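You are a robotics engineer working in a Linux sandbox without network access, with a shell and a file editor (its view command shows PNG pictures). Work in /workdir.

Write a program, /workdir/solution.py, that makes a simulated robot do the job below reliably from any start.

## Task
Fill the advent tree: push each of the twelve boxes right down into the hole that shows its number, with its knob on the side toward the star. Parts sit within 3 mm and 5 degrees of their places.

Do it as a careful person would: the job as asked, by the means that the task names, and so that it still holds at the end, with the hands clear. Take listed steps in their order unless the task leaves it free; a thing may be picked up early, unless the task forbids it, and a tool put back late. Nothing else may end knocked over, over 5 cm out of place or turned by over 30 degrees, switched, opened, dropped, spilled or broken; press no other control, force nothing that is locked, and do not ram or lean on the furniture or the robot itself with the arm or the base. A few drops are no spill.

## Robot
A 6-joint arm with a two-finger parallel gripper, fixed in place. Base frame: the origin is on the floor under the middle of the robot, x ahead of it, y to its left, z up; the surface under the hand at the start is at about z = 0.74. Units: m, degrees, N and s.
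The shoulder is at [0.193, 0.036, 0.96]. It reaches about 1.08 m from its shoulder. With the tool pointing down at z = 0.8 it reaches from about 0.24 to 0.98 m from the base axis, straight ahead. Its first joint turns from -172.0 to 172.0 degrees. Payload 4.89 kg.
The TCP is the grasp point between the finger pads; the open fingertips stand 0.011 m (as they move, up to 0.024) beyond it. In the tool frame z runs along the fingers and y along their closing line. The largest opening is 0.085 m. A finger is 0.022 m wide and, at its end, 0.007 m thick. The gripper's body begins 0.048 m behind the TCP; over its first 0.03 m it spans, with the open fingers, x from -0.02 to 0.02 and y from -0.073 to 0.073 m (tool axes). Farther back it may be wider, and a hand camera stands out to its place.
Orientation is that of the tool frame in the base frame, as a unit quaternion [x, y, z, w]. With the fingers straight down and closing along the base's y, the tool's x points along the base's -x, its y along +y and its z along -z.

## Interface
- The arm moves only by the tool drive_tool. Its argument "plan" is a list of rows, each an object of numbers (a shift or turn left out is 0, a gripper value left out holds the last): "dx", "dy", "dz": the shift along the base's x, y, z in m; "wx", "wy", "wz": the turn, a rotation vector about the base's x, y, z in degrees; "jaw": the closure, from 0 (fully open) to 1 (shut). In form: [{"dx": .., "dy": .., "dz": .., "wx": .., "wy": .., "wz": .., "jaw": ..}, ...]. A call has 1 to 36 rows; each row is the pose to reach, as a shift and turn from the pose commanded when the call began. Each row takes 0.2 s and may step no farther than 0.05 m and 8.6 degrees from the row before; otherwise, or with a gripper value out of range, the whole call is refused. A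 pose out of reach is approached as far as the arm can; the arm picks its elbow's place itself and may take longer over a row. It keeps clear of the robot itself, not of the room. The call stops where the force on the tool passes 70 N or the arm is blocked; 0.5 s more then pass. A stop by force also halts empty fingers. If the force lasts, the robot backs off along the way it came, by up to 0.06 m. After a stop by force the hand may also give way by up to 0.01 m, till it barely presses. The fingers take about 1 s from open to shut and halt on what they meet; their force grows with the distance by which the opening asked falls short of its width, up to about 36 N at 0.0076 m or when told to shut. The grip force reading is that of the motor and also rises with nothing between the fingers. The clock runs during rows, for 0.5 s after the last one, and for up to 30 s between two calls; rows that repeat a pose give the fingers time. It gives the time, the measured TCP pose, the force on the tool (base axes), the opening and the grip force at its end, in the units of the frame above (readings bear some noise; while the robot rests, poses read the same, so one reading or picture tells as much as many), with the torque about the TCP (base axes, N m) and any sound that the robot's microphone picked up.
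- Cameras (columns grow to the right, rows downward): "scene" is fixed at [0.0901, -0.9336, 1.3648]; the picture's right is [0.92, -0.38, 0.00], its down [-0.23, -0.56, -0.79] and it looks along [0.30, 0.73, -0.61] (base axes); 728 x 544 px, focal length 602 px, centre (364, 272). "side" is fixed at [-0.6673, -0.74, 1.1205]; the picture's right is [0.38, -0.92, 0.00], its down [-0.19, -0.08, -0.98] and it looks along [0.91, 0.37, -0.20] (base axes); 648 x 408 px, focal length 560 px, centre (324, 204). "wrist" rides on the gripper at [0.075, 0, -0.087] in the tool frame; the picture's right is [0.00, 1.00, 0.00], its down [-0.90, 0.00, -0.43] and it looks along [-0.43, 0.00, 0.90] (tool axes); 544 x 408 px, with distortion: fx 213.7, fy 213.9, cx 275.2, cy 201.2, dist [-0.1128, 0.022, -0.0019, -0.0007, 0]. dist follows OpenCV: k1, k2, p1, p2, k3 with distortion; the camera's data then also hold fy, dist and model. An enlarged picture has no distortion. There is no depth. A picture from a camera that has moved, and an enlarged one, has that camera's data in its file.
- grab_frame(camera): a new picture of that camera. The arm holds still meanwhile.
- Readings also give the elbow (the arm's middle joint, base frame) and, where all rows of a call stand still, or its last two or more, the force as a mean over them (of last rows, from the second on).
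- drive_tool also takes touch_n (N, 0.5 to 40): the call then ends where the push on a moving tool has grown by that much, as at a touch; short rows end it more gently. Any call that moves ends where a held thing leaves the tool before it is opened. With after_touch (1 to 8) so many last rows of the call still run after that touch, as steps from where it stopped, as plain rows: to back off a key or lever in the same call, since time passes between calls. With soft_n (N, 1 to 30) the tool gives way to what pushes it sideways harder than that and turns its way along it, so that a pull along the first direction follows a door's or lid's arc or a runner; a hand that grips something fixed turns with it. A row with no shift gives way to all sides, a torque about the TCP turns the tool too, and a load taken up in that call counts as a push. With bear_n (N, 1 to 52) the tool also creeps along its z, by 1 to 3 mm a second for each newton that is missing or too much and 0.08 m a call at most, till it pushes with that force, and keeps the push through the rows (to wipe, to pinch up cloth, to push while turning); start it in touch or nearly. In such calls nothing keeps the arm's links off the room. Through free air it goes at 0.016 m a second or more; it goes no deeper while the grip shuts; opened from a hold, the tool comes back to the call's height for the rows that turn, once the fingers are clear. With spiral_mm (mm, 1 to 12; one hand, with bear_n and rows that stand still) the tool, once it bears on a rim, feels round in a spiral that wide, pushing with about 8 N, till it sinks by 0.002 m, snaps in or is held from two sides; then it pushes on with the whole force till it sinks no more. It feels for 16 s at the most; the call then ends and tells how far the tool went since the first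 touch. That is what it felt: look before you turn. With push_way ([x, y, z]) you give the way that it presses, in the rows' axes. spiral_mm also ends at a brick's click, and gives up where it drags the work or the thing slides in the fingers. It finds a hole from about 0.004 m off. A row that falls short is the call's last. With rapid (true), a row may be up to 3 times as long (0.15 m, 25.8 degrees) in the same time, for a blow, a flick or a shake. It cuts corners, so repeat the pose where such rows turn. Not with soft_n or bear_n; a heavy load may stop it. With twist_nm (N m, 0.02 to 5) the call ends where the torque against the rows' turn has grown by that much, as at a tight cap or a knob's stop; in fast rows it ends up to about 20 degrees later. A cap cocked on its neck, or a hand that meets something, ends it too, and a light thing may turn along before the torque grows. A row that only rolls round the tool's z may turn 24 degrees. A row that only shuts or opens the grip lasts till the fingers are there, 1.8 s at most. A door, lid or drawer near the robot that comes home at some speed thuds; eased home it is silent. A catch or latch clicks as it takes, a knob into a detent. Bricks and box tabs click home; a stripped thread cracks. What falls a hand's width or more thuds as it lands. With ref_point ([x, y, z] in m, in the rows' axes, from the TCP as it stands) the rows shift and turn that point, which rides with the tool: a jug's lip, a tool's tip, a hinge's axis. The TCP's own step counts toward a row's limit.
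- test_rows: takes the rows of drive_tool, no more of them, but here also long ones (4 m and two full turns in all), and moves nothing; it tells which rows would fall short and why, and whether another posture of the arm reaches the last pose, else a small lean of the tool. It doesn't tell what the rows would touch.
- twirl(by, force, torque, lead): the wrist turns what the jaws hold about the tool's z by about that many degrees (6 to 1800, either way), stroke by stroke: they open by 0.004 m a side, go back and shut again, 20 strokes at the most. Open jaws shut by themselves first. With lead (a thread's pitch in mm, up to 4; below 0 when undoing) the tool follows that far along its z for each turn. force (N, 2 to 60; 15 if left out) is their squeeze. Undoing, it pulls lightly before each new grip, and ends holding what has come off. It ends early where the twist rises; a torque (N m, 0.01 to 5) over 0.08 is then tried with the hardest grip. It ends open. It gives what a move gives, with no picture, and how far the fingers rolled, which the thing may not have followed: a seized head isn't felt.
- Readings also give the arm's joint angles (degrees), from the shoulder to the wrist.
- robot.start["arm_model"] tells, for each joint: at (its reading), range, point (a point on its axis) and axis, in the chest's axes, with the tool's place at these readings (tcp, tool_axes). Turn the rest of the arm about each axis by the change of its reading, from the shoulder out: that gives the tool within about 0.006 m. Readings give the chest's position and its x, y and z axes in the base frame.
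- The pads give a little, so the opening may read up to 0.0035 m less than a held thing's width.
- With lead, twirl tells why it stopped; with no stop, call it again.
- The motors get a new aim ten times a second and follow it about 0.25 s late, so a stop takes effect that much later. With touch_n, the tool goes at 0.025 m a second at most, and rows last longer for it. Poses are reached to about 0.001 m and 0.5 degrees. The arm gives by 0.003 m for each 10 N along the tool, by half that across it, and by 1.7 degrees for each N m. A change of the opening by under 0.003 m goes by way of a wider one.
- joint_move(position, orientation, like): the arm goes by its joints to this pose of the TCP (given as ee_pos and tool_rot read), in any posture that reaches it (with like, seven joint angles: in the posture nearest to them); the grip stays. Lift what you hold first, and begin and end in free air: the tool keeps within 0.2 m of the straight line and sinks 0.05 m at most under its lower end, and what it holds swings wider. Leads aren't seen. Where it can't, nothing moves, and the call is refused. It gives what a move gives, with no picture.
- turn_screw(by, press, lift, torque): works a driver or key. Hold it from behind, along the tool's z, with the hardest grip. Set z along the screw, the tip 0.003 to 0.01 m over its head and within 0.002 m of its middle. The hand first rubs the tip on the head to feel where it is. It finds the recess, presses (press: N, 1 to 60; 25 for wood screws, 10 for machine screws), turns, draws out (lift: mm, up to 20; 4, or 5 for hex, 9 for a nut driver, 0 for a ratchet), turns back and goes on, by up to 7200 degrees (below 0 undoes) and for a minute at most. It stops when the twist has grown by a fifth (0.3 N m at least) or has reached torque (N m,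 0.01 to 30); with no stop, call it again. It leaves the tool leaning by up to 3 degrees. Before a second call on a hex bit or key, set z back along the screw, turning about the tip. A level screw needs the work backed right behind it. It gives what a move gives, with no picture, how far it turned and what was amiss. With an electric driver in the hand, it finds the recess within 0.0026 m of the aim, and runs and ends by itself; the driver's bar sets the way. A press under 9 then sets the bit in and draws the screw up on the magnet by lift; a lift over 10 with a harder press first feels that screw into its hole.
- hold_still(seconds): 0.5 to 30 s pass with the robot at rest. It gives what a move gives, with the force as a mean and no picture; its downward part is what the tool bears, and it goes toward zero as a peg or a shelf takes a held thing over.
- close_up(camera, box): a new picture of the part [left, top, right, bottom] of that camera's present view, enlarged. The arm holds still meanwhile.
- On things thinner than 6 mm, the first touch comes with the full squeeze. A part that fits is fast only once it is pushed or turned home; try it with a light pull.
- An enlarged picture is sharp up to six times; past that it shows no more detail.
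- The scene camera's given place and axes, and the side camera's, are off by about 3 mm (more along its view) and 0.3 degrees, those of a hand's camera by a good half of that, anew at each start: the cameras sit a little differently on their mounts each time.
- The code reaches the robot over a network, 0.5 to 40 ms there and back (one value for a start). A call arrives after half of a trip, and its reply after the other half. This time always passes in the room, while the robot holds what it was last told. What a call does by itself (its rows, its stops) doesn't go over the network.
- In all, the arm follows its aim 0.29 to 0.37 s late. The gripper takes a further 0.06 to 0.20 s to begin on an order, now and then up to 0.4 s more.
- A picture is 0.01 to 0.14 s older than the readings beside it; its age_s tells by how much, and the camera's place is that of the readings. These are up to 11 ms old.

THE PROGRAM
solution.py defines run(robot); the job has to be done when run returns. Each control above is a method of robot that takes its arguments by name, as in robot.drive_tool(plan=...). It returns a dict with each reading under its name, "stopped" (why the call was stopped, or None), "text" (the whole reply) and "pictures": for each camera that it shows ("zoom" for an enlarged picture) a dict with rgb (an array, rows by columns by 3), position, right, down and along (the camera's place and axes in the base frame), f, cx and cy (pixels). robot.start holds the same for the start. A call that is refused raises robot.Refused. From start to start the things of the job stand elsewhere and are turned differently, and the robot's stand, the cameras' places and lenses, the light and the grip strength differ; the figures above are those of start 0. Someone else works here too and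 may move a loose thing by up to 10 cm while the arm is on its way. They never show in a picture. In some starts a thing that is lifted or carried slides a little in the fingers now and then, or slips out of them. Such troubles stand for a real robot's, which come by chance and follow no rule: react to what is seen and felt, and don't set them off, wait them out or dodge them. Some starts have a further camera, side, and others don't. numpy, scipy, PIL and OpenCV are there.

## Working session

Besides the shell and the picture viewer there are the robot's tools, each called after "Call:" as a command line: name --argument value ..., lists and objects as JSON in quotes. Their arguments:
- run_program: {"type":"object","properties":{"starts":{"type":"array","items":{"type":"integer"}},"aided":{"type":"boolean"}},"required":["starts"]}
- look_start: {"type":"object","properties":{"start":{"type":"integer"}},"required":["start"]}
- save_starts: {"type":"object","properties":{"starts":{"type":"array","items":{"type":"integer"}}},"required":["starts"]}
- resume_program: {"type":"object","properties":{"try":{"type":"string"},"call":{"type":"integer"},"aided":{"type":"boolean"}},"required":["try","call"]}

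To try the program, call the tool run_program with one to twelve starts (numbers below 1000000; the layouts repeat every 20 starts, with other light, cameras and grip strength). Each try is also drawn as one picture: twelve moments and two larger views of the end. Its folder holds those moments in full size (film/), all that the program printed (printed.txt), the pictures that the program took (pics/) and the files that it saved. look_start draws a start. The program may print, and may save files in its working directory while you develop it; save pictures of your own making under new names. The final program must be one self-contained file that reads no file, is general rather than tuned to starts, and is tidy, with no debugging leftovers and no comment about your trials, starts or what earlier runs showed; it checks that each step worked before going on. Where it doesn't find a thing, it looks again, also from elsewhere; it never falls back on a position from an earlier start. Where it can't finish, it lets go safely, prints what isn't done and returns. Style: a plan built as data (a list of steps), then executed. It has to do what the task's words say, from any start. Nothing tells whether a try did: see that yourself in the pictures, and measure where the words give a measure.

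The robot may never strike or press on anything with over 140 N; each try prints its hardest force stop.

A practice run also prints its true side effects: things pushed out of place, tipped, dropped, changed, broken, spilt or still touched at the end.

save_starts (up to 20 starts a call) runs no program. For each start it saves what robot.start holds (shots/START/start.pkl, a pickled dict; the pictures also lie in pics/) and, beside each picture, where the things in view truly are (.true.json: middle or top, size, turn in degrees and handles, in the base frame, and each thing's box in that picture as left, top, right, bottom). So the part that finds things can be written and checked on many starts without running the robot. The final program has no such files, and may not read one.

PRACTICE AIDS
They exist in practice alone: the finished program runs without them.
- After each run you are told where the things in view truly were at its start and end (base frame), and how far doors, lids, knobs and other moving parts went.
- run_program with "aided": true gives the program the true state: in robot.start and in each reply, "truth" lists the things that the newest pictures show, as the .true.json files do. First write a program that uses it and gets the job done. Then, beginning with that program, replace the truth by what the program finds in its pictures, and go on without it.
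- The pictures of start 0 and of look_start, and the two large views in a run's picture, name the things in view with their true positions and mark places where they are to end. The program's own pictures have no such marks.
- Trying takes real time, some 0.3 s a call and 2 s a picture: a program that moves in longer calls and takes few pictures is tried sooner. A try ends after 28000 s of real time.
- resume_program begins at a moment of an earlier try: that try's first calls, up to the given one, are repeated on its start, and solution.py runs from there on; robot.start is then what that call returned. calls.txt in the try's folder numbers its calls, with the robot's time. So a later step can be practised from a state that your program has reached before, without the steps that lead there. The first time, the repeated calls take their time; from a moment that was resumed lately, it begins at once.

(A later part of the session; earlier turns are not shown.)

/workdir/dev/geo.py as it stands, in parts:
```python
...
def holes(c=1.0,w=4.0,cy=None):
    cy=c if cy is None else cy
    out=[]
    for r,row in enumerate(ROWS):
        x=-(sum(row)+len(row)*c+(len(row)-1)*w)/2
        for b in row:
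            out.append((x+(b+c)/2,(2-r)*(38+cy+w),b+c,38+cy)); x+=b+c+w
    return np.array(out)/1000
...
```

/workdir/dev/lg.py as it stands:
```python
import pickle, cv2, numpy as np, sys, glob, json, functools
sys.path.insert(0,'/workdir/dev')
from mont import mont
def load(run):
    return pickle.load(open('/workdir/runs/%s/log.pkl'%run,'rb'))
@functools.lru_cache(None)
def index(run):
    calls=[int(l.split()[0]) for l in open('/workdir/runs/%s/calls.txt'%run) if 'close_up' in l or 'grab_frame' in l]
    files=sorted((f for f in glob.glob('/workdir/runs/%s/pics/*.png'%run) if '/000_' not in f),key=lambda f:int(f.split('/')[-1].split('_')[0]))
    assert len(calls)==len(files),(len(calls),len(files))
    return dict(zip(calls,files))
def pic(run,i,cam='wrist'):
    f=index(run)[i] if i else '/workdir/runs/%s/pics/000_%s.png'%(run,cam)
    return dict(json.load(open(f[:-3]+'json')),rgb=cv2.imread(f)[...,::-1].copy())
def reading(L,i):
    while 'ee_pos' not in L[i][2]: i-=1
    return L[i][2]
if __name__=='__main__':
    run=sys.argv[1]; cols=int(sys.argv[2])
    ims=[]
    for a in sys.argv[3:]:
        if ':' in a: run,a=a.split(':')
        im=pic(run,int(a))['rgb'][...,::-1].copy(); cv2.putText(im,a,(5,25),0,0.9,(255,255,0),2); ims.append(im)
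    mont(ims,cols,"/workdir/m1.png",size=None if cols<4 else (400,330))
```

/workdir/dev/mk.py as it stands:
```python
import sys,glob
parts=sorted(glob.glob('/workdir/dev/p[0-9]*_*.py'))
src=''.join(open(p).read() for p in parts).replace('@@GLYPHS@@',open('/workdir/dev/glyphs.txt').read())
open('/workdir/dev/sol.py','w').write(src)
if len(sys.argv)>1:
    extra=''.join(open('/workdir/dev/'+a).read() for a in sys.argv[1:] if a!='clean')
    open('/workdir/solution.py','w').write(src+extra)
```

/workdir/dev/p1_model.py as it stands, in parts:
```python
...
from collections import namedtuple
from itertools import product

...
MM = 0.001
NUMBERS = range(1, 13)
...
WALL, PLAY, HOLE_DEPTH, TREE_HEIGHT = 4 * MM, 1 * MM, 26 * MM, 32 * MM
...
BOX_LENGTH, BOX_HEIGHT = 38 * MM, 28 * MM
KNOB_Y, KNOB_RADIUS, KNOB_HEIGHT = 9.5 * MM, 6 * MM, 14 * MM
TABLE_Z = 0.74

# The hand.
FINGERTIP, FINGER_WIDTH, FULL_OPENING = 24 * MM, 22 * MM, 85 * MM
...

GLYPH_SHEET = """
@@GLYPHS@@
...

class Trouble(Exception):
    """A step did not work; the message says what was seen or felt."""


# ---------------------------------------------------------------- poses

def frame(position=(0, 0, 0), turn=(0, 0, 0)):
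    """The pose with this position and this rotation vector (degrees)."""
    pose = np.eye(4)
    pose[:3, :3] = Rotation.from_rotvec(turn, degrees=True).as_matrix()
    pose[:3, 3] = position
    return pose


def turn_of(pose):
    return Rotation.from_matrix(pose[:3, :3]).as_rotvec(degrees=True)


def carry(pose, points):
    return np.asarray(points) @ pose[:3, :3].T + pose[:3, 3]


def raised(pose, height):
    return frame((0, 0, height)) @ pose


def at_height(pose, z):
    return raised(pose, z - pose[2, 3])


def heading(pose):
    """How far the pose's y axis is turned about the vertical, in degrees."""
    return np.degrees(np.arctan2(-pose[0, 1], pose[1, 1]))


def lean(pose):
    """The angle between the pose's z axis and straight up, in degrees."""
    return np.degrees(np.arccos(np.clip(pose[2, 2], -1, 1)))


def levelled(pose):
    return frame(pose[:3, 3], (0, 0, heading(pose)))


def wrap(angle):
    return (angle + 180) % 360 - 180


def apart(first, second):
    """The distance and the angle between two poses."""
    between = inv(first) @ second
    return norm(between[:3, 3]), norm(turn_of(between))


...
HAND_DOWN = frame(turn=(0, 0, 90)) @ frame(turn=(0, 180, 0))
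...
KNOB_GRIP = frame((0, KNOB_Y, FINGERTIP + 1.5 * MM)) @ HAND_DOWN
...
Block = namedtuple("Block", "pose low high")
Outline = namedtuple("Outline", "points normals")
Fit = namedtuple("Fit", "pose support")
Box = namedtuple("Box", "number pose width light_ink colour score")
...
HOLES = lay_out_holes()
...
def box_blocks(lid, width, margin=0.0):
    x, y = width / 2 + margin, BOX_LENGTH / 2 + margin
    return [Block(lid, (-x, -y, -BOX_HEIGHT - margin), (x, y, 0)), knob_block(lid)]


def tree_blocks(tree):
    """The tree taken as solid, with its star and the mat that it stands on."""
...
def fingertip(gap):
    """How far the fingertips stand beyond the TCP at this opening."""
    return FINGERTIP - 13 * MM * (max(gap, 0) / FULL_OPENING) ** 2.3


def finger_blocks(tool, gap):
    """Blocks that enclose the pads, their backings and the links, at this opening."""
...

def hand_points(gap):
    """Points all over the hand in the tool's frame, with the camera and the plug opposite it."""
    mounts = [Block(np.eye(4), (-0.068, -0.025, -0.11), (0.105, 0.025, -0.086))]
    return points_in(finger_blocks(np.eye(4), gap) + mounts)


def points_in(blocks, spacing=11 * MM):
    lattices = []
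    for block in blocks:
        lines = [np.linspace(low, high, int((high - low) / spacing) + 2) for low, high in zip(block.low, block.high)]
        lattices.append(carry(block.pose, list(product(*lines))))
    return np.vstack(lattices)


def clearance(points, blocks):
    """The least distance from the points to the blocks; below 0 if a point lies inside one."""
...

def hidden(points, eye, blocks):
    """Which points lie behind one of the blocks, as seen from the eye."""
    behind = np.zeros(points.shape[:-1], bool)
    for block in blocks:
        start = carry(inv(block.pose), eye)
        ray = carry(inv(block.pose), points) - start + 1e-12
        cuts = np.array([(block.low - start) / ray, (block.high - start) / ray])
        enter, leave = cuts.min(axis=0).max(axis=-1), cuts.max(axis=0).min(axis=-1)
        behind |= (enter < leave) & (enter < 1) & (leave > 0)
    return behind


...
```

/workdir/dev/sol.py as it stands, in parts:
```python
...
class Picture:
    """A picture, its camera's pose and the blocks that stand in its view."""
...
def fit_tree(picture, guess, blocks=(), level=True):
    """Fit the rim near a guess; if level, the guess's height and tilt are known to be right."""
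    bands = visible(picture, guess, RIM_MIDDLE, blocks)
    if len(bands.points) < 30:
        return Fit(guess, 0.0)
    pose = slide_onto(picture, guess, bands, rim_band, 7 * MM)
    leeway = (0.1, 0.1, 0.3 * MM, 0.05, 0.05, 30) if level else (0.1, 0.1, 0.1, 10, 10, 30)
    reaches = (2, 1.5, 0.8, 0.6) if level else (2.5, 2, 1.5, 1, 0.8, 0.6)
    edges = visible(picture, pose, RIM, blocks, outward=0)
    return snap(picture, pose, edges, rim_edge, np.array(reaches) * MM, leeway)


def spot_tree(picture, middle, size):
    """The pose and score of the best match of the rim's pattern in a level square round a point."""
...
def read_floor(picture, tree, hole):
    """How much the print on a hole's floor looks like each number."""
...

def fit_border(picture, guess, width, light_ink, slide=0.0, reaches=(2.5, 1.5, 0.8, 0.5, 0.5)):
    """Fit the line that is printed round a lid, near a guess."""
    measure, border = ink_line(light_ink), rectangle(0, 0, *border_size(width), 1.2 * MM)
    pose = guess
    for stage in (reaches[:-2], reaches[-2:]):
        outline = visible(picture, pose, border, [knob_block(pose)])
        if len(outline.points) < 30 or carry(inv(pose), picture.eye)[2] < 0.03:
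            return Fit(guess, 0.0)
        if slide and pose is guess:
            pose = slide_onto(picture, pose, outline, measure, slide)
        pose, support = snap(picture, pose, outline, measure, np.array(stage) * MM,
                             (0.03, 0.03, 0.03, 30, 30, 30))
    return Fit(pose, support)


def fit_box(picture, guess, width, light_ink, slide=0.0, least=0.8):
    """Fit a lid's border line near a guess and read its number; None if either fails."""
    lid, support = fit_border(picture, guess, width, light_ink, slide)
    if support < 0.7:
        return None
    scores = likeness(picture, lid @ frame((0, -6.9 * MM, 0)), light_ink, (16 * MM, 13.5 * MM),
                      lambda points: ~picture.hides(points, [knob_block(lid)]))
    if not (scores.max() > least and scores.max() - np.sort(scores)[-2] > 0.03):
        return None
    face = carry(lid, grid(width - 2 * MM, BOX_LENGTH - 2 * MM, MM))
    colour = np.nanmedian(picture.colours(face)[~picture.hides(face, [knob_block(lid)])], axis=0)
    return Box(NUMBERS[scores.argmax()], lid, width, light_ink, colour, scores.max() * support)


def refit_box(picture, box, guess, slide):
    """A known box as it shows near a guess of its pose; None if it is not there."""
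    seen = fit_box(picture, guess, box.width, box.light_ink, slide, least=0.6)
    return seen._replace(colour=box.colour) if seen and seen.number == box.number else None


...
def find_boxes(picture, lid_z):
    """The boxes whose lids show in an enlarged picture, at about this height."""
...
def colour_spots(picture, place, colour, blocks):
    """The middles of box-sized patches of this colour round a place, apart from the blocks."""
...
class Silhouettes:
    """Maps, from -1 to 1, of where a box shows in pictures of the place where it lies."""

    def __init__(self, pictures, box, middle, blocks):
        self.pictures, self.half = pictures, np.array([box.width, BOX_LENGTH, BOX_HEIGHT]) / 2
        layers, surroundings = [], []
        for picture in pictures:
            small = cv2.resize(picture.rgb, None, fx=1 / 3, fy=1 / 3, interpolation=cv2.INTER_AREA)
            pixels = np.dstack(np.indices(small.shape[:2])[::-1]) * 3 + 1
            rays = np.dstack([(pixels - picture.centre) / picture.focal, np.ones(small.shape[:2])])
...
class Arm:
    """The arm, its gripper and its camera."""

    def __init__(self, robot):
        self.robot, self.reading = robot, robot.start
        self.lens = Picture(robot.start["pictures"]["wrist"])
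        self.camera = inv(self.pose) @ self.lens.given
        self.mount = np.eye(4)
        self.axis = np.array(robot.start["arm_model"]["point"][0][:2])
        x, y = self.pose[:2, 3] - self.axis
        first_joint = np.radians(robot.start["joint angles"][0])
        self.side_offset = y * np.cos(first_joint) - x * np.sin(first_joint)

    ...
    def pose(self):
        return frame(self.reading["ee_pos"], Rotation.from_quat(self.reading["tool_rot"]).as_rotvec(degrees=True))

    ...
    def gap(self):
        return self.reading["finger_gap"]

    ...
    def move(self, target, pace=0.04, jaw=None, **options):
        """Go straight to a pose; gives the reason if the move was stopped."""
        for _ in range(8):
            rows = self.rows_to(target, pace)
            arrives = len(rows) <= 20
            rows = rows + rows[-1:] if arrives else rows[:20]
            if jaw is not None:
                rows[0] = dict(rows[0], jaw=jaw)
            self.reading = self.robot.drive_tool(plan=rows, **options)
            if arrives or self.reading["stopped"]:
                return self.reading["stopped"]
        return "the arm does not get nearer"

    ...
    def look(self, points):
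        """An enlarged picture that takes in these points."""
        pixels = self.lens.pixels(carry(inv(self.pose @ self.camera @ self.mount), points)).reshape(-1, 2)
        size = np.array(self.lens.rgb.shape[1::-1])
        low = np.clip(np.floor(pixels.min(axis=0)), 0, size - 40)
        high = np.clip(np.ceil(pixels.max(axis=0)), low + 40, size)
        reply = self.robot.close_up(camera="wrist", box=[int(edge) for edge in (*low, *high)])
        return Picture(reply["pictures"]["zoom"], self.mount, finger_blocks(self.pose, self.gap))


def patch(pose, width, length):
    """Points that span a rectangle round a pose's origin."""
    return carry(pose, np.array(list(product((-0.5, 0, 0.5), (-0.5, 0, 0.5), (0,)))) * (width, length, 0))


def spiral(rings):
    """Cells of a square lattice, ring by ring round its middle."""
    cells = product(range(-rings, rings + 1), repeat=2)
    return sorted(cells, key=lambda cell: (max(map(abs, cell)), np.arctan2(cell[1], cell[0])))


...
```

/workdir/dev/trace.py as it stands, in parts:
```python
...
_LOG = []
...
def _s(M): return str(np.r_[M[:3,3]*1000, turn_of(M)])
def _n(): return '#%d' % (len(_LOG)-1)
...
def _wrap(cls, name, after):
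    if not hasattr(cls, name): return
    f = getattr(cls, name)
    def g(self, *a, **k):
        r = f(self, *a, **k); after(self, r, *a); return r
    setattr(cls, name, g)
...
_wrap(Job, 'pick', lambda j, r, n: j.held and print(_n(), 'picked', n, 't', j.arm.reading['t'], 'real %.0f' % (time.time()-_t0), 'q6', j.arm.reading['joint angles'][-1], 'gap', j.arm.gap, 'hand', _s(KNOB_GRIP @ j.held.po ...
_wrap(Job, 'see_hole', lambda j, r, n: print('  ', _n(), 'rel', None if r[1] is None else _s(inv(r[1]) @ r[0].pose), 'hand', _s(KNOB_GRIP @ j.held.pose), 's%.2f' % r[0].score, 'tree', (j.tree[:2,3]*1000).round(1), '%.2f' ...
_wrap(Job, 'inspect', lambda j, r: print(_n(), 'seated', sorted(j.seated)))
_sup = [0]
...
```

View /workdir/m1.png

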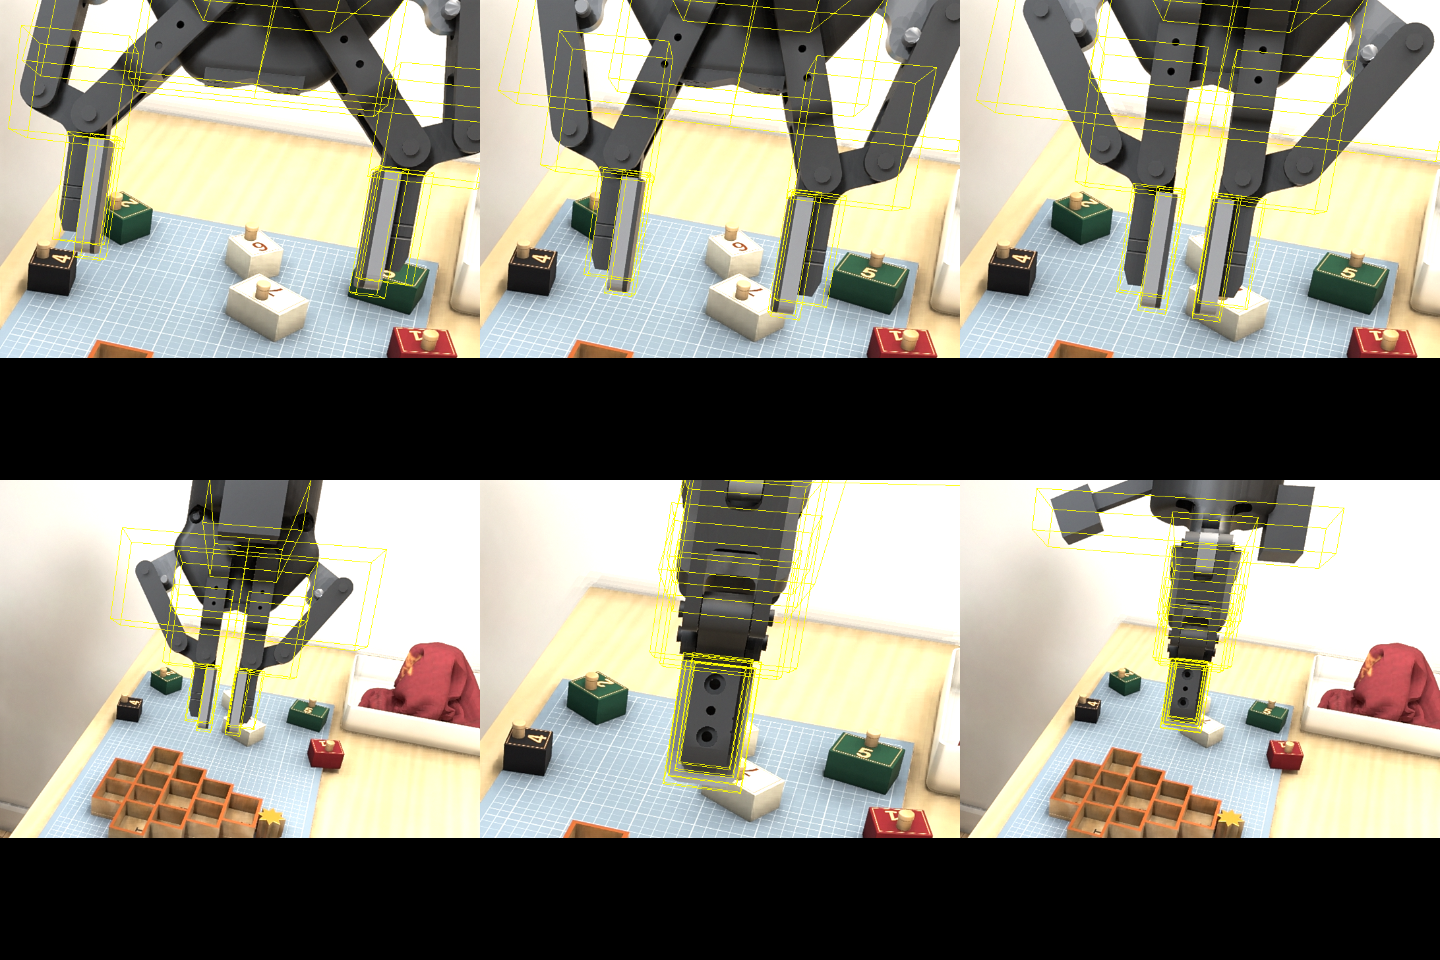

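```bash
cd /workdir/dev; python3 - <<'E'
s=open('p1_model.py').read()
a=s.index('# The hand.'); b=s.index('GLYPH_SHEET = ')
s=s[:a]+'''# The hand and the arm.
FINGERTIP, FULL_OPENING, KNOB_OPENING = 24 * MM, 85 * MM, 27 * MM
WRIST_BEHIND_TCP, WRIST_RANGE, GREATEST_TILT = 0.242, 165.0, 35.0
VIEW_RADII = (0.38, 0.84)

'''+s[b:]
s=s.replace('''class Trouble(Exception):
    """A step did not work; the message says what was seen or felt."""
''','''class Trouble(Exception):
    """A step did not work; the message says what was seen or felt."""


class Hopeless(Trouble):
    """Trouble that another try at once would not mend."""
''')
s=s.replace('''def levelled(pose):''','''def tilt(tool):
    """The angle between the fingers and straight down, in degrees."""
    return 180 - lean(tool)


def levelled(pose):''')
s=s.replace('''def hand_points(gap):''','''@cache
def hand_points(gap):''').replace('from itertools import product','from functools import cache\nfrom itertools import product')
s=s.replace('''def hidden(points, eye, blocks):''','''def side_grips(width):
    """Ways to pinch a box's body or knob from any side, each with how well it holds."""
    middle, knob = (0, 0, -BOX_HEIGHT / 2), (0, KNOB_Y, KNOB_HEIGHT - 3 * MM)
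    pinches = [(middle, turn, BOX_LENGTH if turn % 180 else width, (0, 0, depth), 20 + depth)
               for turn in range(0, 360, 90) for depth in (7, 1, -5)]
    pinches += [(knob, turn, 2 * KNOB_RADIUS, (shift, 0, depth), 0)
                for turn in range(0, 360, 15) for shift in (-7, -3, 0, 3, 7) for depth in (4, 8)]
    for (point, turn, span, offset, merit), roll in product(pinches, range(-180, 180, 10)):
        tips = frame(point, (0, 0, turn)) @ HAND_DOWN @ frame(turn=(0, roll, 0)) @ frame(np.array(offset) * MM)
        yield Grip(tips @ frame((0, 0, -fingertip(span))), span, merit)


def hidden(points, eye, blocks):''')
s=s.replace('''Fit = namedtuple(''','''Grip = namedtuple("Grip", "pose span merit")
Fit = namedtuple(''')
open('p1_model.py','w').write(s)

s=open('p2_vision.py').read()
s=s.replace('''def fit_border(picture, guess, width, light_ink, slide=0.0, reaches=(2.5, 1.5, 0.8, 0.5, 0.5)):
    """Fit the line that is printed round a lid, near a guess."""
''','''def fit_border(picture, guess, width, light_ink, slide=0.0, seated=False):
    """Fit the line that is printed round a lid, near a guess; close to it if the rim is beside it."""
''').replace('''    for stage in (reaches[:-2], reaches[-2:]):''','''    for reaches in ((1, 0.7) if seated else (2.5, 1.5, 0.8), (0.5, 0.5)):''').replace('np.array(stage) * MM','np.array(reaches) * MM')
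s=s.replace('def fit_box(picture, guess, width, light_ink, slide=0.0, least=0.8):','def fit_box(picture, guess, width, light_ink, slide=0.0, seated=False, least=0.8):').replace('lid, support = fit_border(picture, guess, width, light_ink, slide)','lid, support = fit_border(picture, guess, width, light_ink, slide, seated)')
s=s.replace('def refit_box(picture, box, guess, slide):','def refit_box(picture, box, guess, slide, seated=False):').replace('box.light_ink, slide, least=0.6)','box.light_ink, slide, seated, least=0.6)')
open('p2_vision.py','w').write(s)
E
cat > p3_arm.py <<'E'


# ---------------------------------------------------------------- moving

class Arm:
    """The arm, its gripper and its camera."""

    def __init__(self, robot):
        self.robot, self.reading = robot, robot.start
        self.lens = Picture(robot.start["pictures"]["wrist"])
        self.camera = inv(self.pose) @ self.lens.given
        self.mount = np.eye(4)
        self.squeezing = False
        self.axis = np.array(robot.start["arm_model"]["point"][0][:2])
        x, y = self.wrist(self.pose)
        first_joint = np.radians(robot.start["joint angles"][0])
        self.side_offset = y * np.cos(first_joint) - x * np.sin(first_joint)

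    @property
    def pose(self):
        return frame(self.reading["ee_pos"], Rotation.from_quat(self.reading["tool_rot"]).as_rotvec(degrees=True))

    @property
    def gap(self):
        return self.reading["finger_gap"]

    def wrist(self, pose):
        """Where the wrist is at this pose, as seen from above and from the first joint's axis."""
        return carry(pose, (0, 0, -WRIST_BEHIND_TCP))[:2] - self.axis

    def roll(self, pose):
        """How far the tool is turned about its own axis from the arm's plane, in degrees."""
        x, y = self.wrist(pose)
        first_joint = np.arctan2(y, x) - np.arcsin(self.side_offset / max(np.hypot(x, y), 0.2))
        across = pose[:3, :3].T @ (-np.sin(first_joint), np.cos(first_joint), 0)
        return np.degrees(np.arctan2(across[0], across[1]))

    def last_joint(self, pose):
        """The last joint's angle at this pose, between -180 and 180 degrees."""
        return wrap(self.reading["joint angles"][-1] + self.roll(pose) - self.roll(self.pose))

    def spin_to(self, pose):
        """How far the last joint has to turn to get to this pose."""
        return self.last_joint(pose) - self.reading["joint angles"][-1]

    def within_wrist_range(self, pose):
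        """The pose, turned about the tool's axis as far as the last joint's stops ask for."""
        angle = self.last_joint(pose)
        return pose @ frame(turn=(0, 0, np.clip(angle, -WRIST_RANGE, WRIST_RANGE) - angle))

    def rows_to(self, target, pace, turn_pace=8.0):
        """Rows along a straight line to the target, round the way that the last joint allows."""
        start, spin = self.pose, self.spin_to(target)
        shift = target[:3, 3] - start[:3, 3]
        swing = turn_of(target @ inv(start @ frame(turn=(0, 0, spin))))
        count = max(1, int(np.ceil(max(norm(shift) / pace, (abs(spin) + norm(swing)) / turn_pace))))
        rows = []
        for share in np.arange(1, count + 1) / count:
            turn = turn_of(frame(turn=swing * share) @ start @ frame(turn=(0, 0, spin * share)) @ inv(start))
            rows.append(dict(zip(("dx", "dy", "dz", "wx", "wy", "wz"), map(float, np.r_[shift * share, turn]))))
        return rows

    def reaches(self, pose):
        if abs(self.last_joint(pose)) > WRIST_RANGE + 1:
            return False
        return "would fall short" not in self.robot.test_rows(plan=self.rows_to(pose, 0.2, 40))["text"]

    def move(self, target, pace=0.04, opening=None, **guard):
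        """Go straight to a pose; gives the reason if the move was stopped."""
        for _ in range(8):
            rows = self.rows_to(target, pace)
            arrives = len(rows) <= 20
            rows = rows + rows[-1:] if arrives else rows[:20]
            if opening is not None:
                rows[0] = dict(rows[0], jaw=self.jaw(opening))
            self.reading = self.robot.drive_tool(plan=rows, **guard)
            if arrives or self.reading["stopped"]:
                return self.reading["stopped"]
        return "the arm does not get nearer"

    def jaw(self, opening):
        self.squeezing = opening == 0
        return float(np.clip(1 - opening / FULL_OPENING, 0, 1))

    def set_opening(self, opening):
        self.reading = self.robot.drive_tool(plan=[{"jaw": self.jaw(opening)}])

    def look(self, points, blocks=()):
        """An enlarged picture that takes in these points."""
        pixels = self.lens.pixels(carry(inv(self.pose @ self.camera @ self.mount), points)).reshape(-1, 2)
        size = np.array(self.lens.rgb.shape[1::-1])
        low = np.clip(np.floor(pixels.min(axis=0)), 0, size - 40)
        high = np.clip(np.ceil(pixels.max(axis=0)), low + 40, size)
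        reply = self.robot.close_up(camera="wrist", box=[int(edge) for edge in (*low, *high)])
        return Picture(reply["pictures"]["zoom"], self.mount, finger_blocks(self.pose, self.gap) + list(blocks))

    def glance(self, camera):
        """A whole picture of one of the cameras."""
        return Picture(self.robot.grab_frame(camera=camera)["pictures"][camera])


def patch(pose, width, length):
    """Points that span a rectangle round a pose's origin."""
    return carry(pose, np.array(list(product((-0.5, 0, 0.5), (-0.5, 0, 0.5), (0,)))) * (width, length, 0))


def spiral(rings):
    """Cells of a square lattice, ring by ring round its middle."""
    cells = product(range(-rings, rings + 1), repeat=2)
    return sorted(cells, key=lambda cell: (max(map(abs, cell)), np.arctan2(cell[1], cell[0])))
E
cat > p4_job.py <<'E'


# ---------------------------------------------------------------- the job

class Job:
    """What is known of the tree and the boxes, and the steps that work on them."""

    def __init__(self, robot):
        self.robot, self.arm = robot, Arm(robot)
        self.tree = None
        self.holes = {}         # number: the hole that shows it
        self.boxes = {}         # number: the box as it was last seen
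        self.homes = {}         # number: where the box first stood
        self.located = set()    # loose boxes that are taken to be where they were last seen
        self.seated = set()
        self.held = None        # the box in the fingers, with its pose in the tool's frame
        self.inspected = False

    # ---- places

    @property
    def rim_z(self):
        return TABLE_Z + 0.04 if self.tree is None else self.tree[2, 3]

    @property
    def loose_lid_z(self):
        return self.rim_z - TREE_HEIGHT + BOX_HEIGHT

    @property
    def travel_z(self):
        """The tool's height at which a box that hangs by its knob clears all other knobs."""
        return self.rim_z + 0.082

    def seat(self, number, tree=None):
        """The pose of a box that is right down in its hole."""
        hole = self.holes[number]
        return (self.tree if tree is None else tree) @ frame((hole.x, hole.y, BOX_HEIGHT - HOLE_DEPTH))

    def seated_blocks(self, tree=None, margin=0.3 * MM):
        return [block for number in self.seated
                for block in box_blocks(self.seat(number, tree), self.holes[number].width, margin)]

    def other_blocks(self, number, margin=0.0):
        """The seated boxes and the loose ones, all but this one."""
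        loose = [self.boxes[other] for other in self.located - {number}]
        return self.seated_blocks(margin=margin) + [block for box in loose
                                                    for block in box_blocks(box.pose, box.width, margin)]

    def viewpoint(self, place, height, back=0.0, pitch=0.0):
        """The tool's pose with the camera this high over a place, and this far along its -y."""
        tool = levelled(place) @ frame(turn=(pitch, 0, 0)) @ HAND_DOWN
        tool[:3, 3] = carry(levelled(place), (0, -back, height)) - tool[:3, :3] @ self.arm.camera[:3, 3]
        radius = norm(tool[:2, 3])
        tool[:2, 3] *= np.clip(radius, *VIEW_RADII) / radius
        return self.arm.within_wrist_range(tool)

    def go(self, target, **options):
        stopped = self.arm.move(target, **options)
        if stopped:
            raise Trouble(f"the move was {stopped}")

    def travel(self, target, opening=None, **guard):
        """Go up, across and down to a pose."""
        high = max(self.travel_z, min(self.arm.pose[2, 3], target[2, 3]))
        if self.arm.pose[2, 3] < high - 5 * MM:
            self.go(at_height(self.arm.pose, high), **guard)
        if target[2, 3] < high - 12 * MM:
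            self.go(at_height(target, high), **guard)
        self.go(target, opening=opening, **guard)

    def look(self, place, width, length):
        """A picture of a rectangle round a place, in which what the hand holds is known to be in the way."""
        held = box_blocks(self.arm.pose @ self.held.pose, self.held.width, MM) if self.held else ()
        return self.arm.look(patch(place, width, length), held)

    # ---- the tree

    def view_tree(self, guess, turn=0.0, pitch=0.0):
        """A picture of the whole tree from the side of its foot, or turned and pitched from there."""
        back = 0 if self.held else 0.24 * np.tan(np.radians(22 + pitch))
        self.travel(self.viewpoint(guess @ frame(turn=(0, 0, turn)), 0.24, back, pitch))
        return self.look(guess, 0.22, 0.24)

    def tree_guesses(self):
        """Rough poses of the tree: from the cameras as they stand, then from places round about."""
        middle = np.r_[self.arm.pose[:2, 3], self.rim_z]
        if self.tree is not None:
            self.travel(self.viewpoint(self.tree, 0.32))
        for camera in ("wrist", "scene"):
            yield spot_tree(self.arm.glance(camera), middle, 1.2)
        bearing = np.degrees(np.arctan2(middle[1], middle[0]))
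        for turn in (0, 30, -30, 60, -60):
            place = frame(turn=(0, 0, bearing + turn - 90)) @ frame((0, 0.62, self.rim_z))
            self.travel(self.viewpoint(place, 0.36, 0.1))
            yield spot_tree(self.arm.glance("wrist"), place[:3, 3], 0.8)

    def find_tree(self):
        for guess in self.tree_guesses():
            if guess.support > 0.4:
                picture = self.view_tree(guess.pose)
                rough = spot_tree(picture, guess.pose[:3, 3], 0.3).pose
                fit = fit_tree(picture, rough, self.seated_blocks(rough), level=bool(self.holes))
                if fit.support > 0.5 and lean(fit.pose) < 3:
                    self.tree = at_height(levelled(fit.pose), self.rim_z if self.holes else fit.pose[2, 3])
                    return
        raise Trouble("no picture shows the tree")

    def calibrate(self):
        """Find how the hand's camera really sits, from views of the tree from several sides."""
        views = []
        for turn, pitch in ((0, 16), (60, 0), (0, -14), (-60, 0), (0, 0)):
            picture = self.view_tree(self.tree, turn, pitch)
            fit = fit_tree(picture, self.tree, level=False)
            if fit.support < 0.5:
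                self.find_tree()
                raise Trouble("the tree was not where it had been seen")
            views.append((picture.given, inv(picture.pose) @ fit.pose))

        def misfit(x):
            mount, tree = frame(x[:3], x[3:6]), frame(x[6:9], (0, 0, x[9])) @ self.tree
            gaps = [inv(tree) @ given @ mount @ seen for given, seen in views]
            return np.concatenate([np.r_[gap[:3, 3] / (0.2 * MM), turn_of(gap) / 0.06] for gap in gaps]
                                  + [x[:3] / (3 * MM), x[3:6] / 0.3])

        best = least_squares(misfit, np.zeros(10), x_scale=[MM] * 3 + [0.1] * 3 + [MM] * 3 + [0.1])
        if abs(best.fun[:-6]).max() > 6:
            raise Trouble("the views of the tree do not agree")
        self.arm.mount = frame(best.x[:3], best.x[3:6])
        self.tree = frame(best.x[6:9], (0, 0, best.x[9])) @ self.tree

    def follow_tree(self, picture):
        """The tree as this picture shows it, or None; it is loose, so every look corrects its place."""
        fit = fit_tree(picture, self.tree, self.seated_blocks())
        if fit.support < 0.45:
            return None
        self.tree = at_height(levelled(fit.pose), self.rim_z)
        return fit.pose

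    def survey(self, place, height, back, length):
        """A picture across the tree round a place, and the tree's pose as it shows there."""
        self.travel(self.viewpoint(place, height, back))
        picture = self.look(place, 0.22, length)
        tree = self.follow_tree(picture)
        if tree is None:
            self.find_tree()
            raise Trouble("the tree was not where it had been seen")
        return picture, tree

    def read_holes(self):
        scores = np.zeros((len(HOLES), len(NUMBERS)))
        for height, back in ((0.24, 0.1), (0.28, 0.04), (0.3, 0.14)):
            picture, tree = self.survey(self.tree, height, back, 0.24)
            scores = np.maximum(scores, [read_floor(picture, tree, hole) for hole in HOLES])
            places, numbers = linear_sum_assignment(-scores)
            if scores[places, numbers].min() > 0.65:
                self.holes = {NUMBERS[number]: HOLES[place] for place, number in zip(places, numbers)}
                return
        raise Trouble("the numbers in the holes cannot be read")

    # ---- finding boxes

    def note(self, boxes):
        """Take in sightings; a doubtful one counts only for a box that stands and has no better one."""
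        for box in boxes:
            number = box.number
            better = number not in self.located or box.score > self.boxes[number].score
            if number in self.seated or box.width != self.holes[number].width:
                continue
            if box.score > 0.88 or (better and lean(box.pose) < 20):
                self.boxes[number] = box
                self.located.add(number)
                self.homes.setdefault(number, box.pose[:3, 3])

    def search(self, wanted, near):
        """Look down on patch after patch round a place, till the wanted boxes have been located."""
        middle = frame(np.r_[near[:2, 3], self.loose_lid_z], (0, 0, heading(self.tree)))
        studied = []
        for lattice, back in ((middle, 0.0), (middle @ frame((0.085, 0.055, 0)), 0.08)):
            for column, row in spiral(2):
                if self.located.issuperset(wanted):
                    return
                place = lattice @ frame((0.17 * column, 0.11 * row, 0))
                self.travel(self.viewpoint(place, 0.28, back))
                picture = self.look(place, 0.24, 0.18)
                self.note(find_boxes(picture, self.loose_lid_z))
                for number in (set(wanted) & set(self.boxes)) - self.located:
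                    others = self.other_blocks(number, 2 * MM)
                    for spot in colour_spots(picture, raised(place, 0.01), self.boxes[number].colour, others):
                        if number not in self.located and all(norm(spot - old) > 0.03 for old in studied):
                            studied.append(spot)
                            self.study(number, spot)
        if not self.located.issuperset(wanted):
            raise Hopeless(f"no picture shows the boxes {sorted(set(wanted) - self.located)}")

    def study(self, number, spot):
        """Look at a spot from above and from four sides, for this box's lid or else its shape."""
        place, pictures = frame(spot, (0, 0, heading(self.tree))), []
        for turn, back in ((0, 0.0), (0, 0.17), (90, 0.17), (180, 0.17), (270, 0.17)):
            self.travel(self.viewpoint(place @ frame(turn=(0, 0, turn)), 0.24, back), FULL_OPENING)
            pictures.append(self.look(place, 0.15, 0.15))
            self.note(find_boxes(pictures[-1], self.loose_lid_z))
            if number in self.located:
                return
        box = self.boxes[number]
        fit = fit_fallen(pictures, box, spot, self.other_blocks(number, 2 * MM), tree_blocks(self.tree))
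        if fit.support > 0.5:
            self.boxes[number] = box._replace(pose=fit.pose, score=0.0)
            self.located.add(number)

    def find_all_boxes(self):
        self.search(NUMBERS, self.tree)

    # ---- taking a box and setting it down

    def knob_grip(self, box):
        return self.arm.within_wrist_range(box.pose @ KNOB_GRIP)

    def room_for_hand(self, tool, opening, blocks):
        near = [block for block in blocks if clearance(tool[None, :3, 3], [block]) < 0.16]
        return clearance(carry(tool, hand_points(opening)), near)

    def knob_is_free(self, box):
        grip, blocks = self.knob_grip(box), self.other_blocks(box.number) + tree_blocks(self.tree)
        return (tilt(grip) < GREATEST_TILT and self.room_for_hand(grip, KNOB_OPENING, blocks) > -3 * MM
                and self.arm.reaches(grip))

    def approach(self, box):
        """Bring the open hand over a box's knob; the box as seen from there, or None if it has moved."""
        self.travel(self.knob_grip(box) @ frame((0, 0, -0.052)), KNOB_OPENING)
        picture = self.look(box.pose, box.width + 0.04, BOX_LENGTH + 0.03)
        seen = refit_box(picture, box, box.pose, 4 * MM)
        if seen and np.less(apart(box.pose, seen.pose), (8 * MM, 10)).all():
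            return seen
        self.note([seen] if seen else find_boxes(picture, box.pose[2, 3]))
        return None

    def take(self, box, grip, span):
        """Feel the way to a grip, and shut the fingers on a part of the box that is this wide."""
        self.inspected = False
        for _ in range(2):
            if apart(self.arm.pose, grip)[0] > 1.2 * MM:
                self.arm.move(grip, pace=0.005, touch_n=5)
        if apart(self.arm.pose, grip)[0] > 3 * MM:
            raise Trouble("the fingers do not get round the box")
        self.arm.set_opening(0)
        if abs(self.arm.gap + MM - span) > 3 * MM + span / 8:
            raise Trouble(f"the fingers shut to {self.arm.gap / MM:.0f} mm, not to {span / MM:.0f} mm")
        self.held = box._replace(pose=inv(self.arm.pose) @ box.pose)

    def first_in_reach(self, options, what):
        """The best of the options, (merit, tool's pose, ...), whose pose the arm reaches."""
        for option in sorted(options, key=lambda option: -option[0])[:60]:
            if self.arm.reaches(option[1]):
                return option[1:]
        raise Trouble(f"there is no {what} within reach")

    def stand_up(self, box):
        """Take a box that lies over or is hemmed in wherever there is room, and stand it in the open."""
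        blocks = self.other_blocks(box.number) + box_blocks(box.pose, box.width) + tree_blocks(self.tree)[1:]
        floor = min(self.rim_z - TREE_HEIGHT, points_in(box_blocks(box.pose, box.width))[:, 2].min())
        blocks.append(Block(frame((0, 0, floor)), (-2, -2, -1), (2, 2, 0)))
        options = []
        for grip in side_grips(box.width):
            tool = box.pose @ grip.pose
            if tilt(tool) < GREATEST_TILT:
                room = self.room_for_hand(tool, grip.span + 0.013, blocks)
                left_over = max(0, tilt(grip.pose) - GREATEST_TILT)
                if room > 0:
                    merit = 12 * min(room / MM, 3) + grip.merit - left_over - tilt(tool) / 3
                    options.append((merit - abs(self.arm.spin_to(tool)) / 100, tool, grip.span))
        tool, span = self.first_in_reach(options, "free grip on the fallen box")
        self.travel(tool @ frame((0, 0, -0.06)), span + 0.013, touch_n=10)
        self.take(box, tool, span)
        self.carry_to_free_spot()
        self.set_down()

    def carry_to_free_spot(self):
        """Hold the box just over a free spot among the boxes' first places, as upright as can be."""
        hand = inv(self.held.pose)
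        axis = np.cross(hand[:3, 2], (0, 0, -1))
        posture = frame(turn=axis / max(norm(axis), 1e-9) * max(0, tilt(hand) - GREATEST_TILT))
        posture = posture @ frame((0, 0, BOX_HEIGHT / 2))
        body = points_in(box_blocks(posture, self.held.width))
        z = self.rim_z - TREE_HEIGHT - body[:, 2].min()
        blocks = self.other_blocks(self.held.number) + tree_blocks(self.tree)[1:]
        spots = [np.r_[(first + second)[:2] / 2, z] for first, second in pairs(self.homes.values(), 2)]
        options = []
        for spot in sorted(spots, key=lambda spot: -min(clearance(spot[None], blocks), 0.07))[:25]:
            for turn in range(0, 360, 30):
                place = frame(spot, (0, 0, turn))
                tool = place @ posture @ hand
                room = min(clearance(carry(place, body), blocks),
                           self.room_for_hand(tool, round(self.arm.gap + 0.016, 3), blocks))
                outward = norm((carry(tool, (0.03, 0, -0.15)) - self.tree[:3, 3])[:2])
                if room > 0:
                    options.append((min(room, 0.025) - outward / 10 - abs(self.arm.spin_to(tool)) / 1e5, tool))
        tool, = self.first_in_reach(options, "free spot for the box")
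        for pose in (self.arm.pose, tool):
            self.travel(at_height(pose, self.travel_z + 0.03), touch_n=10)
        self.travel(raised(tool, 0.012), touch_n=10)

    def set_down(self):
        """Lower the held box till it touches, and let it go."""
        box = self.arm.pose @ self.held.pose
        drop = points_in(box_blocks(box, self.held.width))[:, 2].min() - TABLE_Z + 5 * MM
        self.arm.move(raised(self.arm.pose, -drop), pace=0.004, touch_n=4)
        self.let_go()

    def let_go(self):
        """Open the fingers a little if they are shut, and raise the hand."""
        if self.held:
            self.boxes[self.held.number] = self.held._replace(pose=self.arm.pose @ self.held.pose)
            self.held = None
        if self.arm.squeezing:
            self.arm.set_opening(max(self.arm.gap + 0.015, KNOB_OPENING))
        self.arm.move(at_height(self.arm.pose, max(self.travel_z, self.arm.pose[2, 3] + 0.02)), pace=0.02)

    def holding(self):
        return self.held is not None and self.arm.gap > 6 * MM

    def make_safe(self):
        """After trouble: set down what is still held, open the hand and raise it."""
        if self.held:
            self.arm.set_opening(0)
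        if self.holding():
            try:
                self.carry_to_free_spot()
            except Trouble as trouble:
                print(f"setting box {self.held.number} aside: {trouble}")
                self.arm.set_opening(0)
        if self.holding():
            self.set_down()
        else:
            self.let_go()

    # ---- putting a box into its hole

    def pick(self, number):
        for _ in range(6):
            self.search([number], self.boxes[number].pose if number in self.boxes else self.tree)
            self.located.remove(number)
            box = self.boxes[number]
            if not self.knob_is_free(box):
                self.stand_up(box)
            elif box := self.approach(box):
                self.take(box, self.knob_grip(box), 2 * KNOB_RADIUS)
                self.see_held()
                return
        raise Trouble("the box does not stand still within reach")

    def see_held(self):
        """Measure how the box sits in the fingers, and give its pose as it hangs now."""
        if not self.holding():
            raise Trouble(f"the fingers hold no knob (opening {self.arm.gap / MM:.1f} mm)")
        guess = self.arm.pose @ self.held.pose
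        picture = self.arm.look(patch(guess @ frame((0, -0.004, 0)), self.held.width + 0.016, 0.052))
        for drop, turn, tip in product((0, 5), (0, 10, -10, 22, -22), (0, 12, -12)):
            knob = guess @ frame((0, KNOB_Y, -drop * MM), (tip, 0, turn))
            box = refit_box(picture, self.held, knob @ frame((0, -KNOB_Y, 0)), 3 * MM)
            if box:
                self.held = box._replace(pose=inv(self.arm.pose) @ box.pose)
                if tilt(self.held.pose) > 20:
                    raise Trouble("the box hangs askew in the fingers")
                return box.pose
        raise Trouble("the box cannot be made out in the fingers")

    def see_hole(self, number):
        """The poses of the held box and of its seat as seen from here; the latter may be None."""
        box = self.see_held()
        tree = self.follow_tree(self.look(self.seat(number) @ frame((0, -0.02, 0)), 0.15, 0.11))
        return box, None if tree is None else self.seat(number, tree)

    def line_up(self, number):
        """Hold the box just over its hole, square to it."""
        corners = patch(frame((0, 0, -BOX_HEIGHT)), self.held.width, BOX_LENGTH)
        self.travel(at_height(self.seat(number) @ inv(self.held.pose), self.travel_z))
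        for attempt in range(8):
            box, seat = self.see_hole(number)
            if seat is None:
                self.find_tree()
                self.travel(at_height(self.seat(number) @ inv(self.held.pose), self.travel_z))
                continue
            target = raised(seat, HOLE_DEPTH + 4 * MM)
            offset = abs(carry(inv(target) @ box, corners) - corners)[:, :2].max()
            if np.less((*apart(target, box), offset), (2.5 * MM, 0.8, (0.6 + 0.1 * attempt) * MM)).all():
                return
            if offset > 8 * MM:
                target = raised(seat, HOLE_DEPTH + 0.026)
            self.go(target @ inv(self.held.pose), pace=0.01)
        raise Trouble("the box does not line up with its hole")

    def push_home(self, number):
        for _ in range(4):
            self.line_up(number)
            self.arm.move(raised(self.arm.pose, -HOLE_DEPTH - 0.012), pace=0.004, touch_n=8)
            box, seat = self.see_hole(number)
            if seat is not None and (inv(seat) @ box)[2, 3] < 0.8 * MM:
                return
        raise Trouble("the box does not go down into its hole")

    def fill_hole(self, number):
        if number not in self.seated:
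            self.pick(number)
            self.push_home(number)
            self.let_go()
            self.seated.add(number)

    def inspect(self):
        """See for every box that it shows its hole's number and sits right down in it."""
        if self.inspected:
            return
        good = set()
        for row in sorted({hole.y for hole in HOLES}):
            picture, tree = self.survey(self.tree @ frame((0, row, 0)), 0.22, 0.06, 0.11)
            for number in (number for number in self.boxes if self.holes[number].y == row):
                seat = self.seat(number, tree)
                box = refit_box(picture, self.boxes[number], seat, 2 * MM, seated=True)
                if box and np.less(apart(seat, box.pose), (2 * MM, 3)).all():
                    good.add(number)
        self.seated, self.located, self.inspected = good, self.located - good, True

    def withdraw(self):
        self.travel(self.viewpoint(self.tree, 0.3, 0.1), FULL_OPENING)


# ---------------------------------------------------------------- the plan

Step = namedtuple("Step", "title action arguments tries vital", defaults=((), 3, False))


def build_plan():
    fill = [Step(f"put box {number} into its hole", Job.fill_hole, (number,), 6) for number in NUMBERS]
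    check = Step("check every box", Job.inspect)
    return [Step("find the tree", Job.find_tree, vital=True),
            Step("calibrate the hand's camera", Job.calibrate, vital=True),
            Step("read the numbers in the holes", Job.read_holes, vital=True),
            Step("find the boxes", Job.find_all_boxes),
            *fill, check,
            *fill, check,
            Step("withdraw the hand", Job.withdraw)]


def execute(job, step):
    """Try a step till it works; after each failed try the hand is left empty and clear."""
    for _ in range(step.tries):
        try:
            step.action(job, *step.arguments)
            return True
        except (Trouble, job.robot.Refused) as trouble:
            print(f"{step.title}: {trouble}")
            job.make_safe()
            if isinstance(trouble, Hopeless):
                break
    return False


def run(robot):
    job = Job(robot)
    for step in build_plan():
        if not execute(job, step) and step.vital:
            break
    missing = [number for number in NUMBERS if number not in job.seated]
    if missing:
        print(f"Not done: the boxes {missing} were not seen to sit in their holes.")
    elif not job.inspected:
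        print("All twelve boxes went into their holes, but the last check could not be made.")
    else:
        print("Done: all twelve boxes sit right down in their holes.")
E
sed -i 's/^from itertools import product/from itertools import combinations_with_replacement as pairs, product/' p1_model.py
python3 - <<'E'
s=open('/workdir/dev/trace.py').read()
a=s.index("_wrap(Job, 'see_hole'"); b=s.index("_wrap(Job, 'inspect'")
s=s[:a]+'''_wrap(Job, 'see_hole', lambda j, r, n: print('  ', _n(), 'rel', None if r[1] is None else _s(inv(r[1]) @ r[0]), 'hand', _s(KNOB_GRIP @ j.held.pose), 's%.2f' % j.held.score, 'tree', (j.tree[:2,3]*1000).round(1), '%.2f' % heading(j.tree), 'sup %.2f' % _sup[0]))
_wrap(Job, 'study', lambda j, r, n, spot: print(_n(), 'studied', n, (spot*1000).round(), n in j.located, 'l%.0f' % lean(j.boxes[n].pose), (carry(j.boxes[n].pose, (0, 0, -0.007))*1000).round(), 's%.2f' % j.boxes[n].score))
_wrap(Job, 'first_in_reach', lambda j, r, o, what: print(_n(), what, len(o), 'best %.3f' % max(x[0] for x in o), 'chosen %.3f' % [x[0] for x in o if x[1] is r[0]][0], (r[0][:3,3]*1000).round(), 'z', r[0][:3,2], 'x', r[0][:3,0], r[1:]))
_wrap(Job, 'take', lambda j, r, box, grip, span: tilt(j.held.pose) > 3 or span > 0.02 and print(_n(), 'took', span, j.arm.gap, 'phi %.0f' % tilt(j.held.pose)))
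_wrap(Job, 'set_down', lambda j, r: print(_n(), 'set down'))
_ff = fit_fallen
def fit_fallen(*a):
    r = _ff(*a); print(_n(), 'shape q %.2f' % r.support, _SIGNS[:4]); return r
'''+s[b:]
s=s.replace("tilt(j.held.pose) > 3 or span > 0.02 and print","(tilt(j.held.pose) > 3 or span > 0.02) and print")
open('/workdir/dev/trace.py','w').write(s)
E
python3 mk.py; python3 -m pyflakes sol.py 2>&1 | head
cat > t11.py <<'E'
from lg import *
from sol import *
import time
np.set_printoptions(suppress=True,precision=3,linewidth=200)
run='008_start8'; L,E=load(run)
class R: 
    start=dict(L[0][2],pictures={'wrist':pic(run,0)})
    def test_rows(s,plan): return {'text':''}
arm=Arm(R()); err=[]
for l in L:
    if 'ee_pos' in l[2]:
        r=l[2]; T=frame(r['ee_pos'],Rotation.from_quat(r['tool_rot']).as_rotvec(degrees=True))
        err.append((tilt(T),wrap(arm.last_joint(T)-r['joint angles'][-1])))
err=np.array(err); print(abs(err[err[:,0]<5,1]).max(),err[err[:,0]>10].round(1).tolist())
t=time.time(); G=list(side_grips(0.044)); print(len(G),time.time()-t, len(hand_points(0.03)))
E
python3 t11.py
```

```text
python3.13: No module named pyflakes
0.13767154318230723 [[15.8, 0.1], [13.9, 0.1], [73.4, 0.0], [73.4, 0.0], [73.4, 0.0], [16.8, -0.0], [65.1, -0.1], [65.1, -0.1], [65.1, -0.1], [11.1, 0.0], [28.4, 0.1], [28.6, 0.1], [28.5, 0.0], [62.1, 0.0], [62.1, 0.0], [62.1, 0.2]]
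9072 0.674689769744873 1583
```

```bash
cd /workdir/dev; sed -i 's/except (Trouble, job.robot.Refused) as trouble:/except (Trouble, job.robot.Refused, ValueError, cv2.error) as trouble:/' p4_job.py
cat > x3.py <<'E'


# ==== experiment: drop each box once on its way ====
_dropped = set()
_line_up = Job.line_up
_NAMES = 'zero one two three four five six seven eight nine ten eleven twelve'.split()
def _truth(n):
    return [(t['centre'], t['tilt']) for t in _LOG[-1][2].get('truth', []) if t['name'].split()[1] == _NAMES[n]]
def line_up(job, n):
    if n not in _dropped:
        _dropped.add(n); arm = job.arm
        rng = np.random.default_rng(int(abs(job.robot.start['ee_pos'][0]) * 1e4) + n)
        side = rng.choice([-1, 1]); y = rng.uniform(-0.07, 0.1)
        edge = max(h.x + h.width / 2 for h in HOLES if abs(h.y - y) < 0.023) + 0.004
        x = side * (edge + rng.uniform(-0.004, 0.012)) if rng.random() < 0.6 else rng.uniform(-edge, edge)
        spot = job.tree @ frame((x, y, 0), (0, 0, rng.uniform(-60, 60)))
        job.travel(at_height(arm.pose, job.travel_z))
        job.travel(arm.within_wrist_range(at_height(spot @ KNOB_GRIP, job.travel_z + 0.01)))
        arm.set_opening(KNOB_OPENING); job.robot.hold_still(seconds=1)
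        raise Trouble('INDUCED DROP')
    return _line_up(job, n)
Job.line_up = line_up
_study = Job.study
def study(job, n, spot):
    _study(job, n, spot); print('TRUTH', n, _truth(n))
Job.study = study
E
python3 mk.py x3.py trace.py; python3 -c "import ast;ast.parse(open('/workdir/solution.py').read())"
```

```text
(no output)
```

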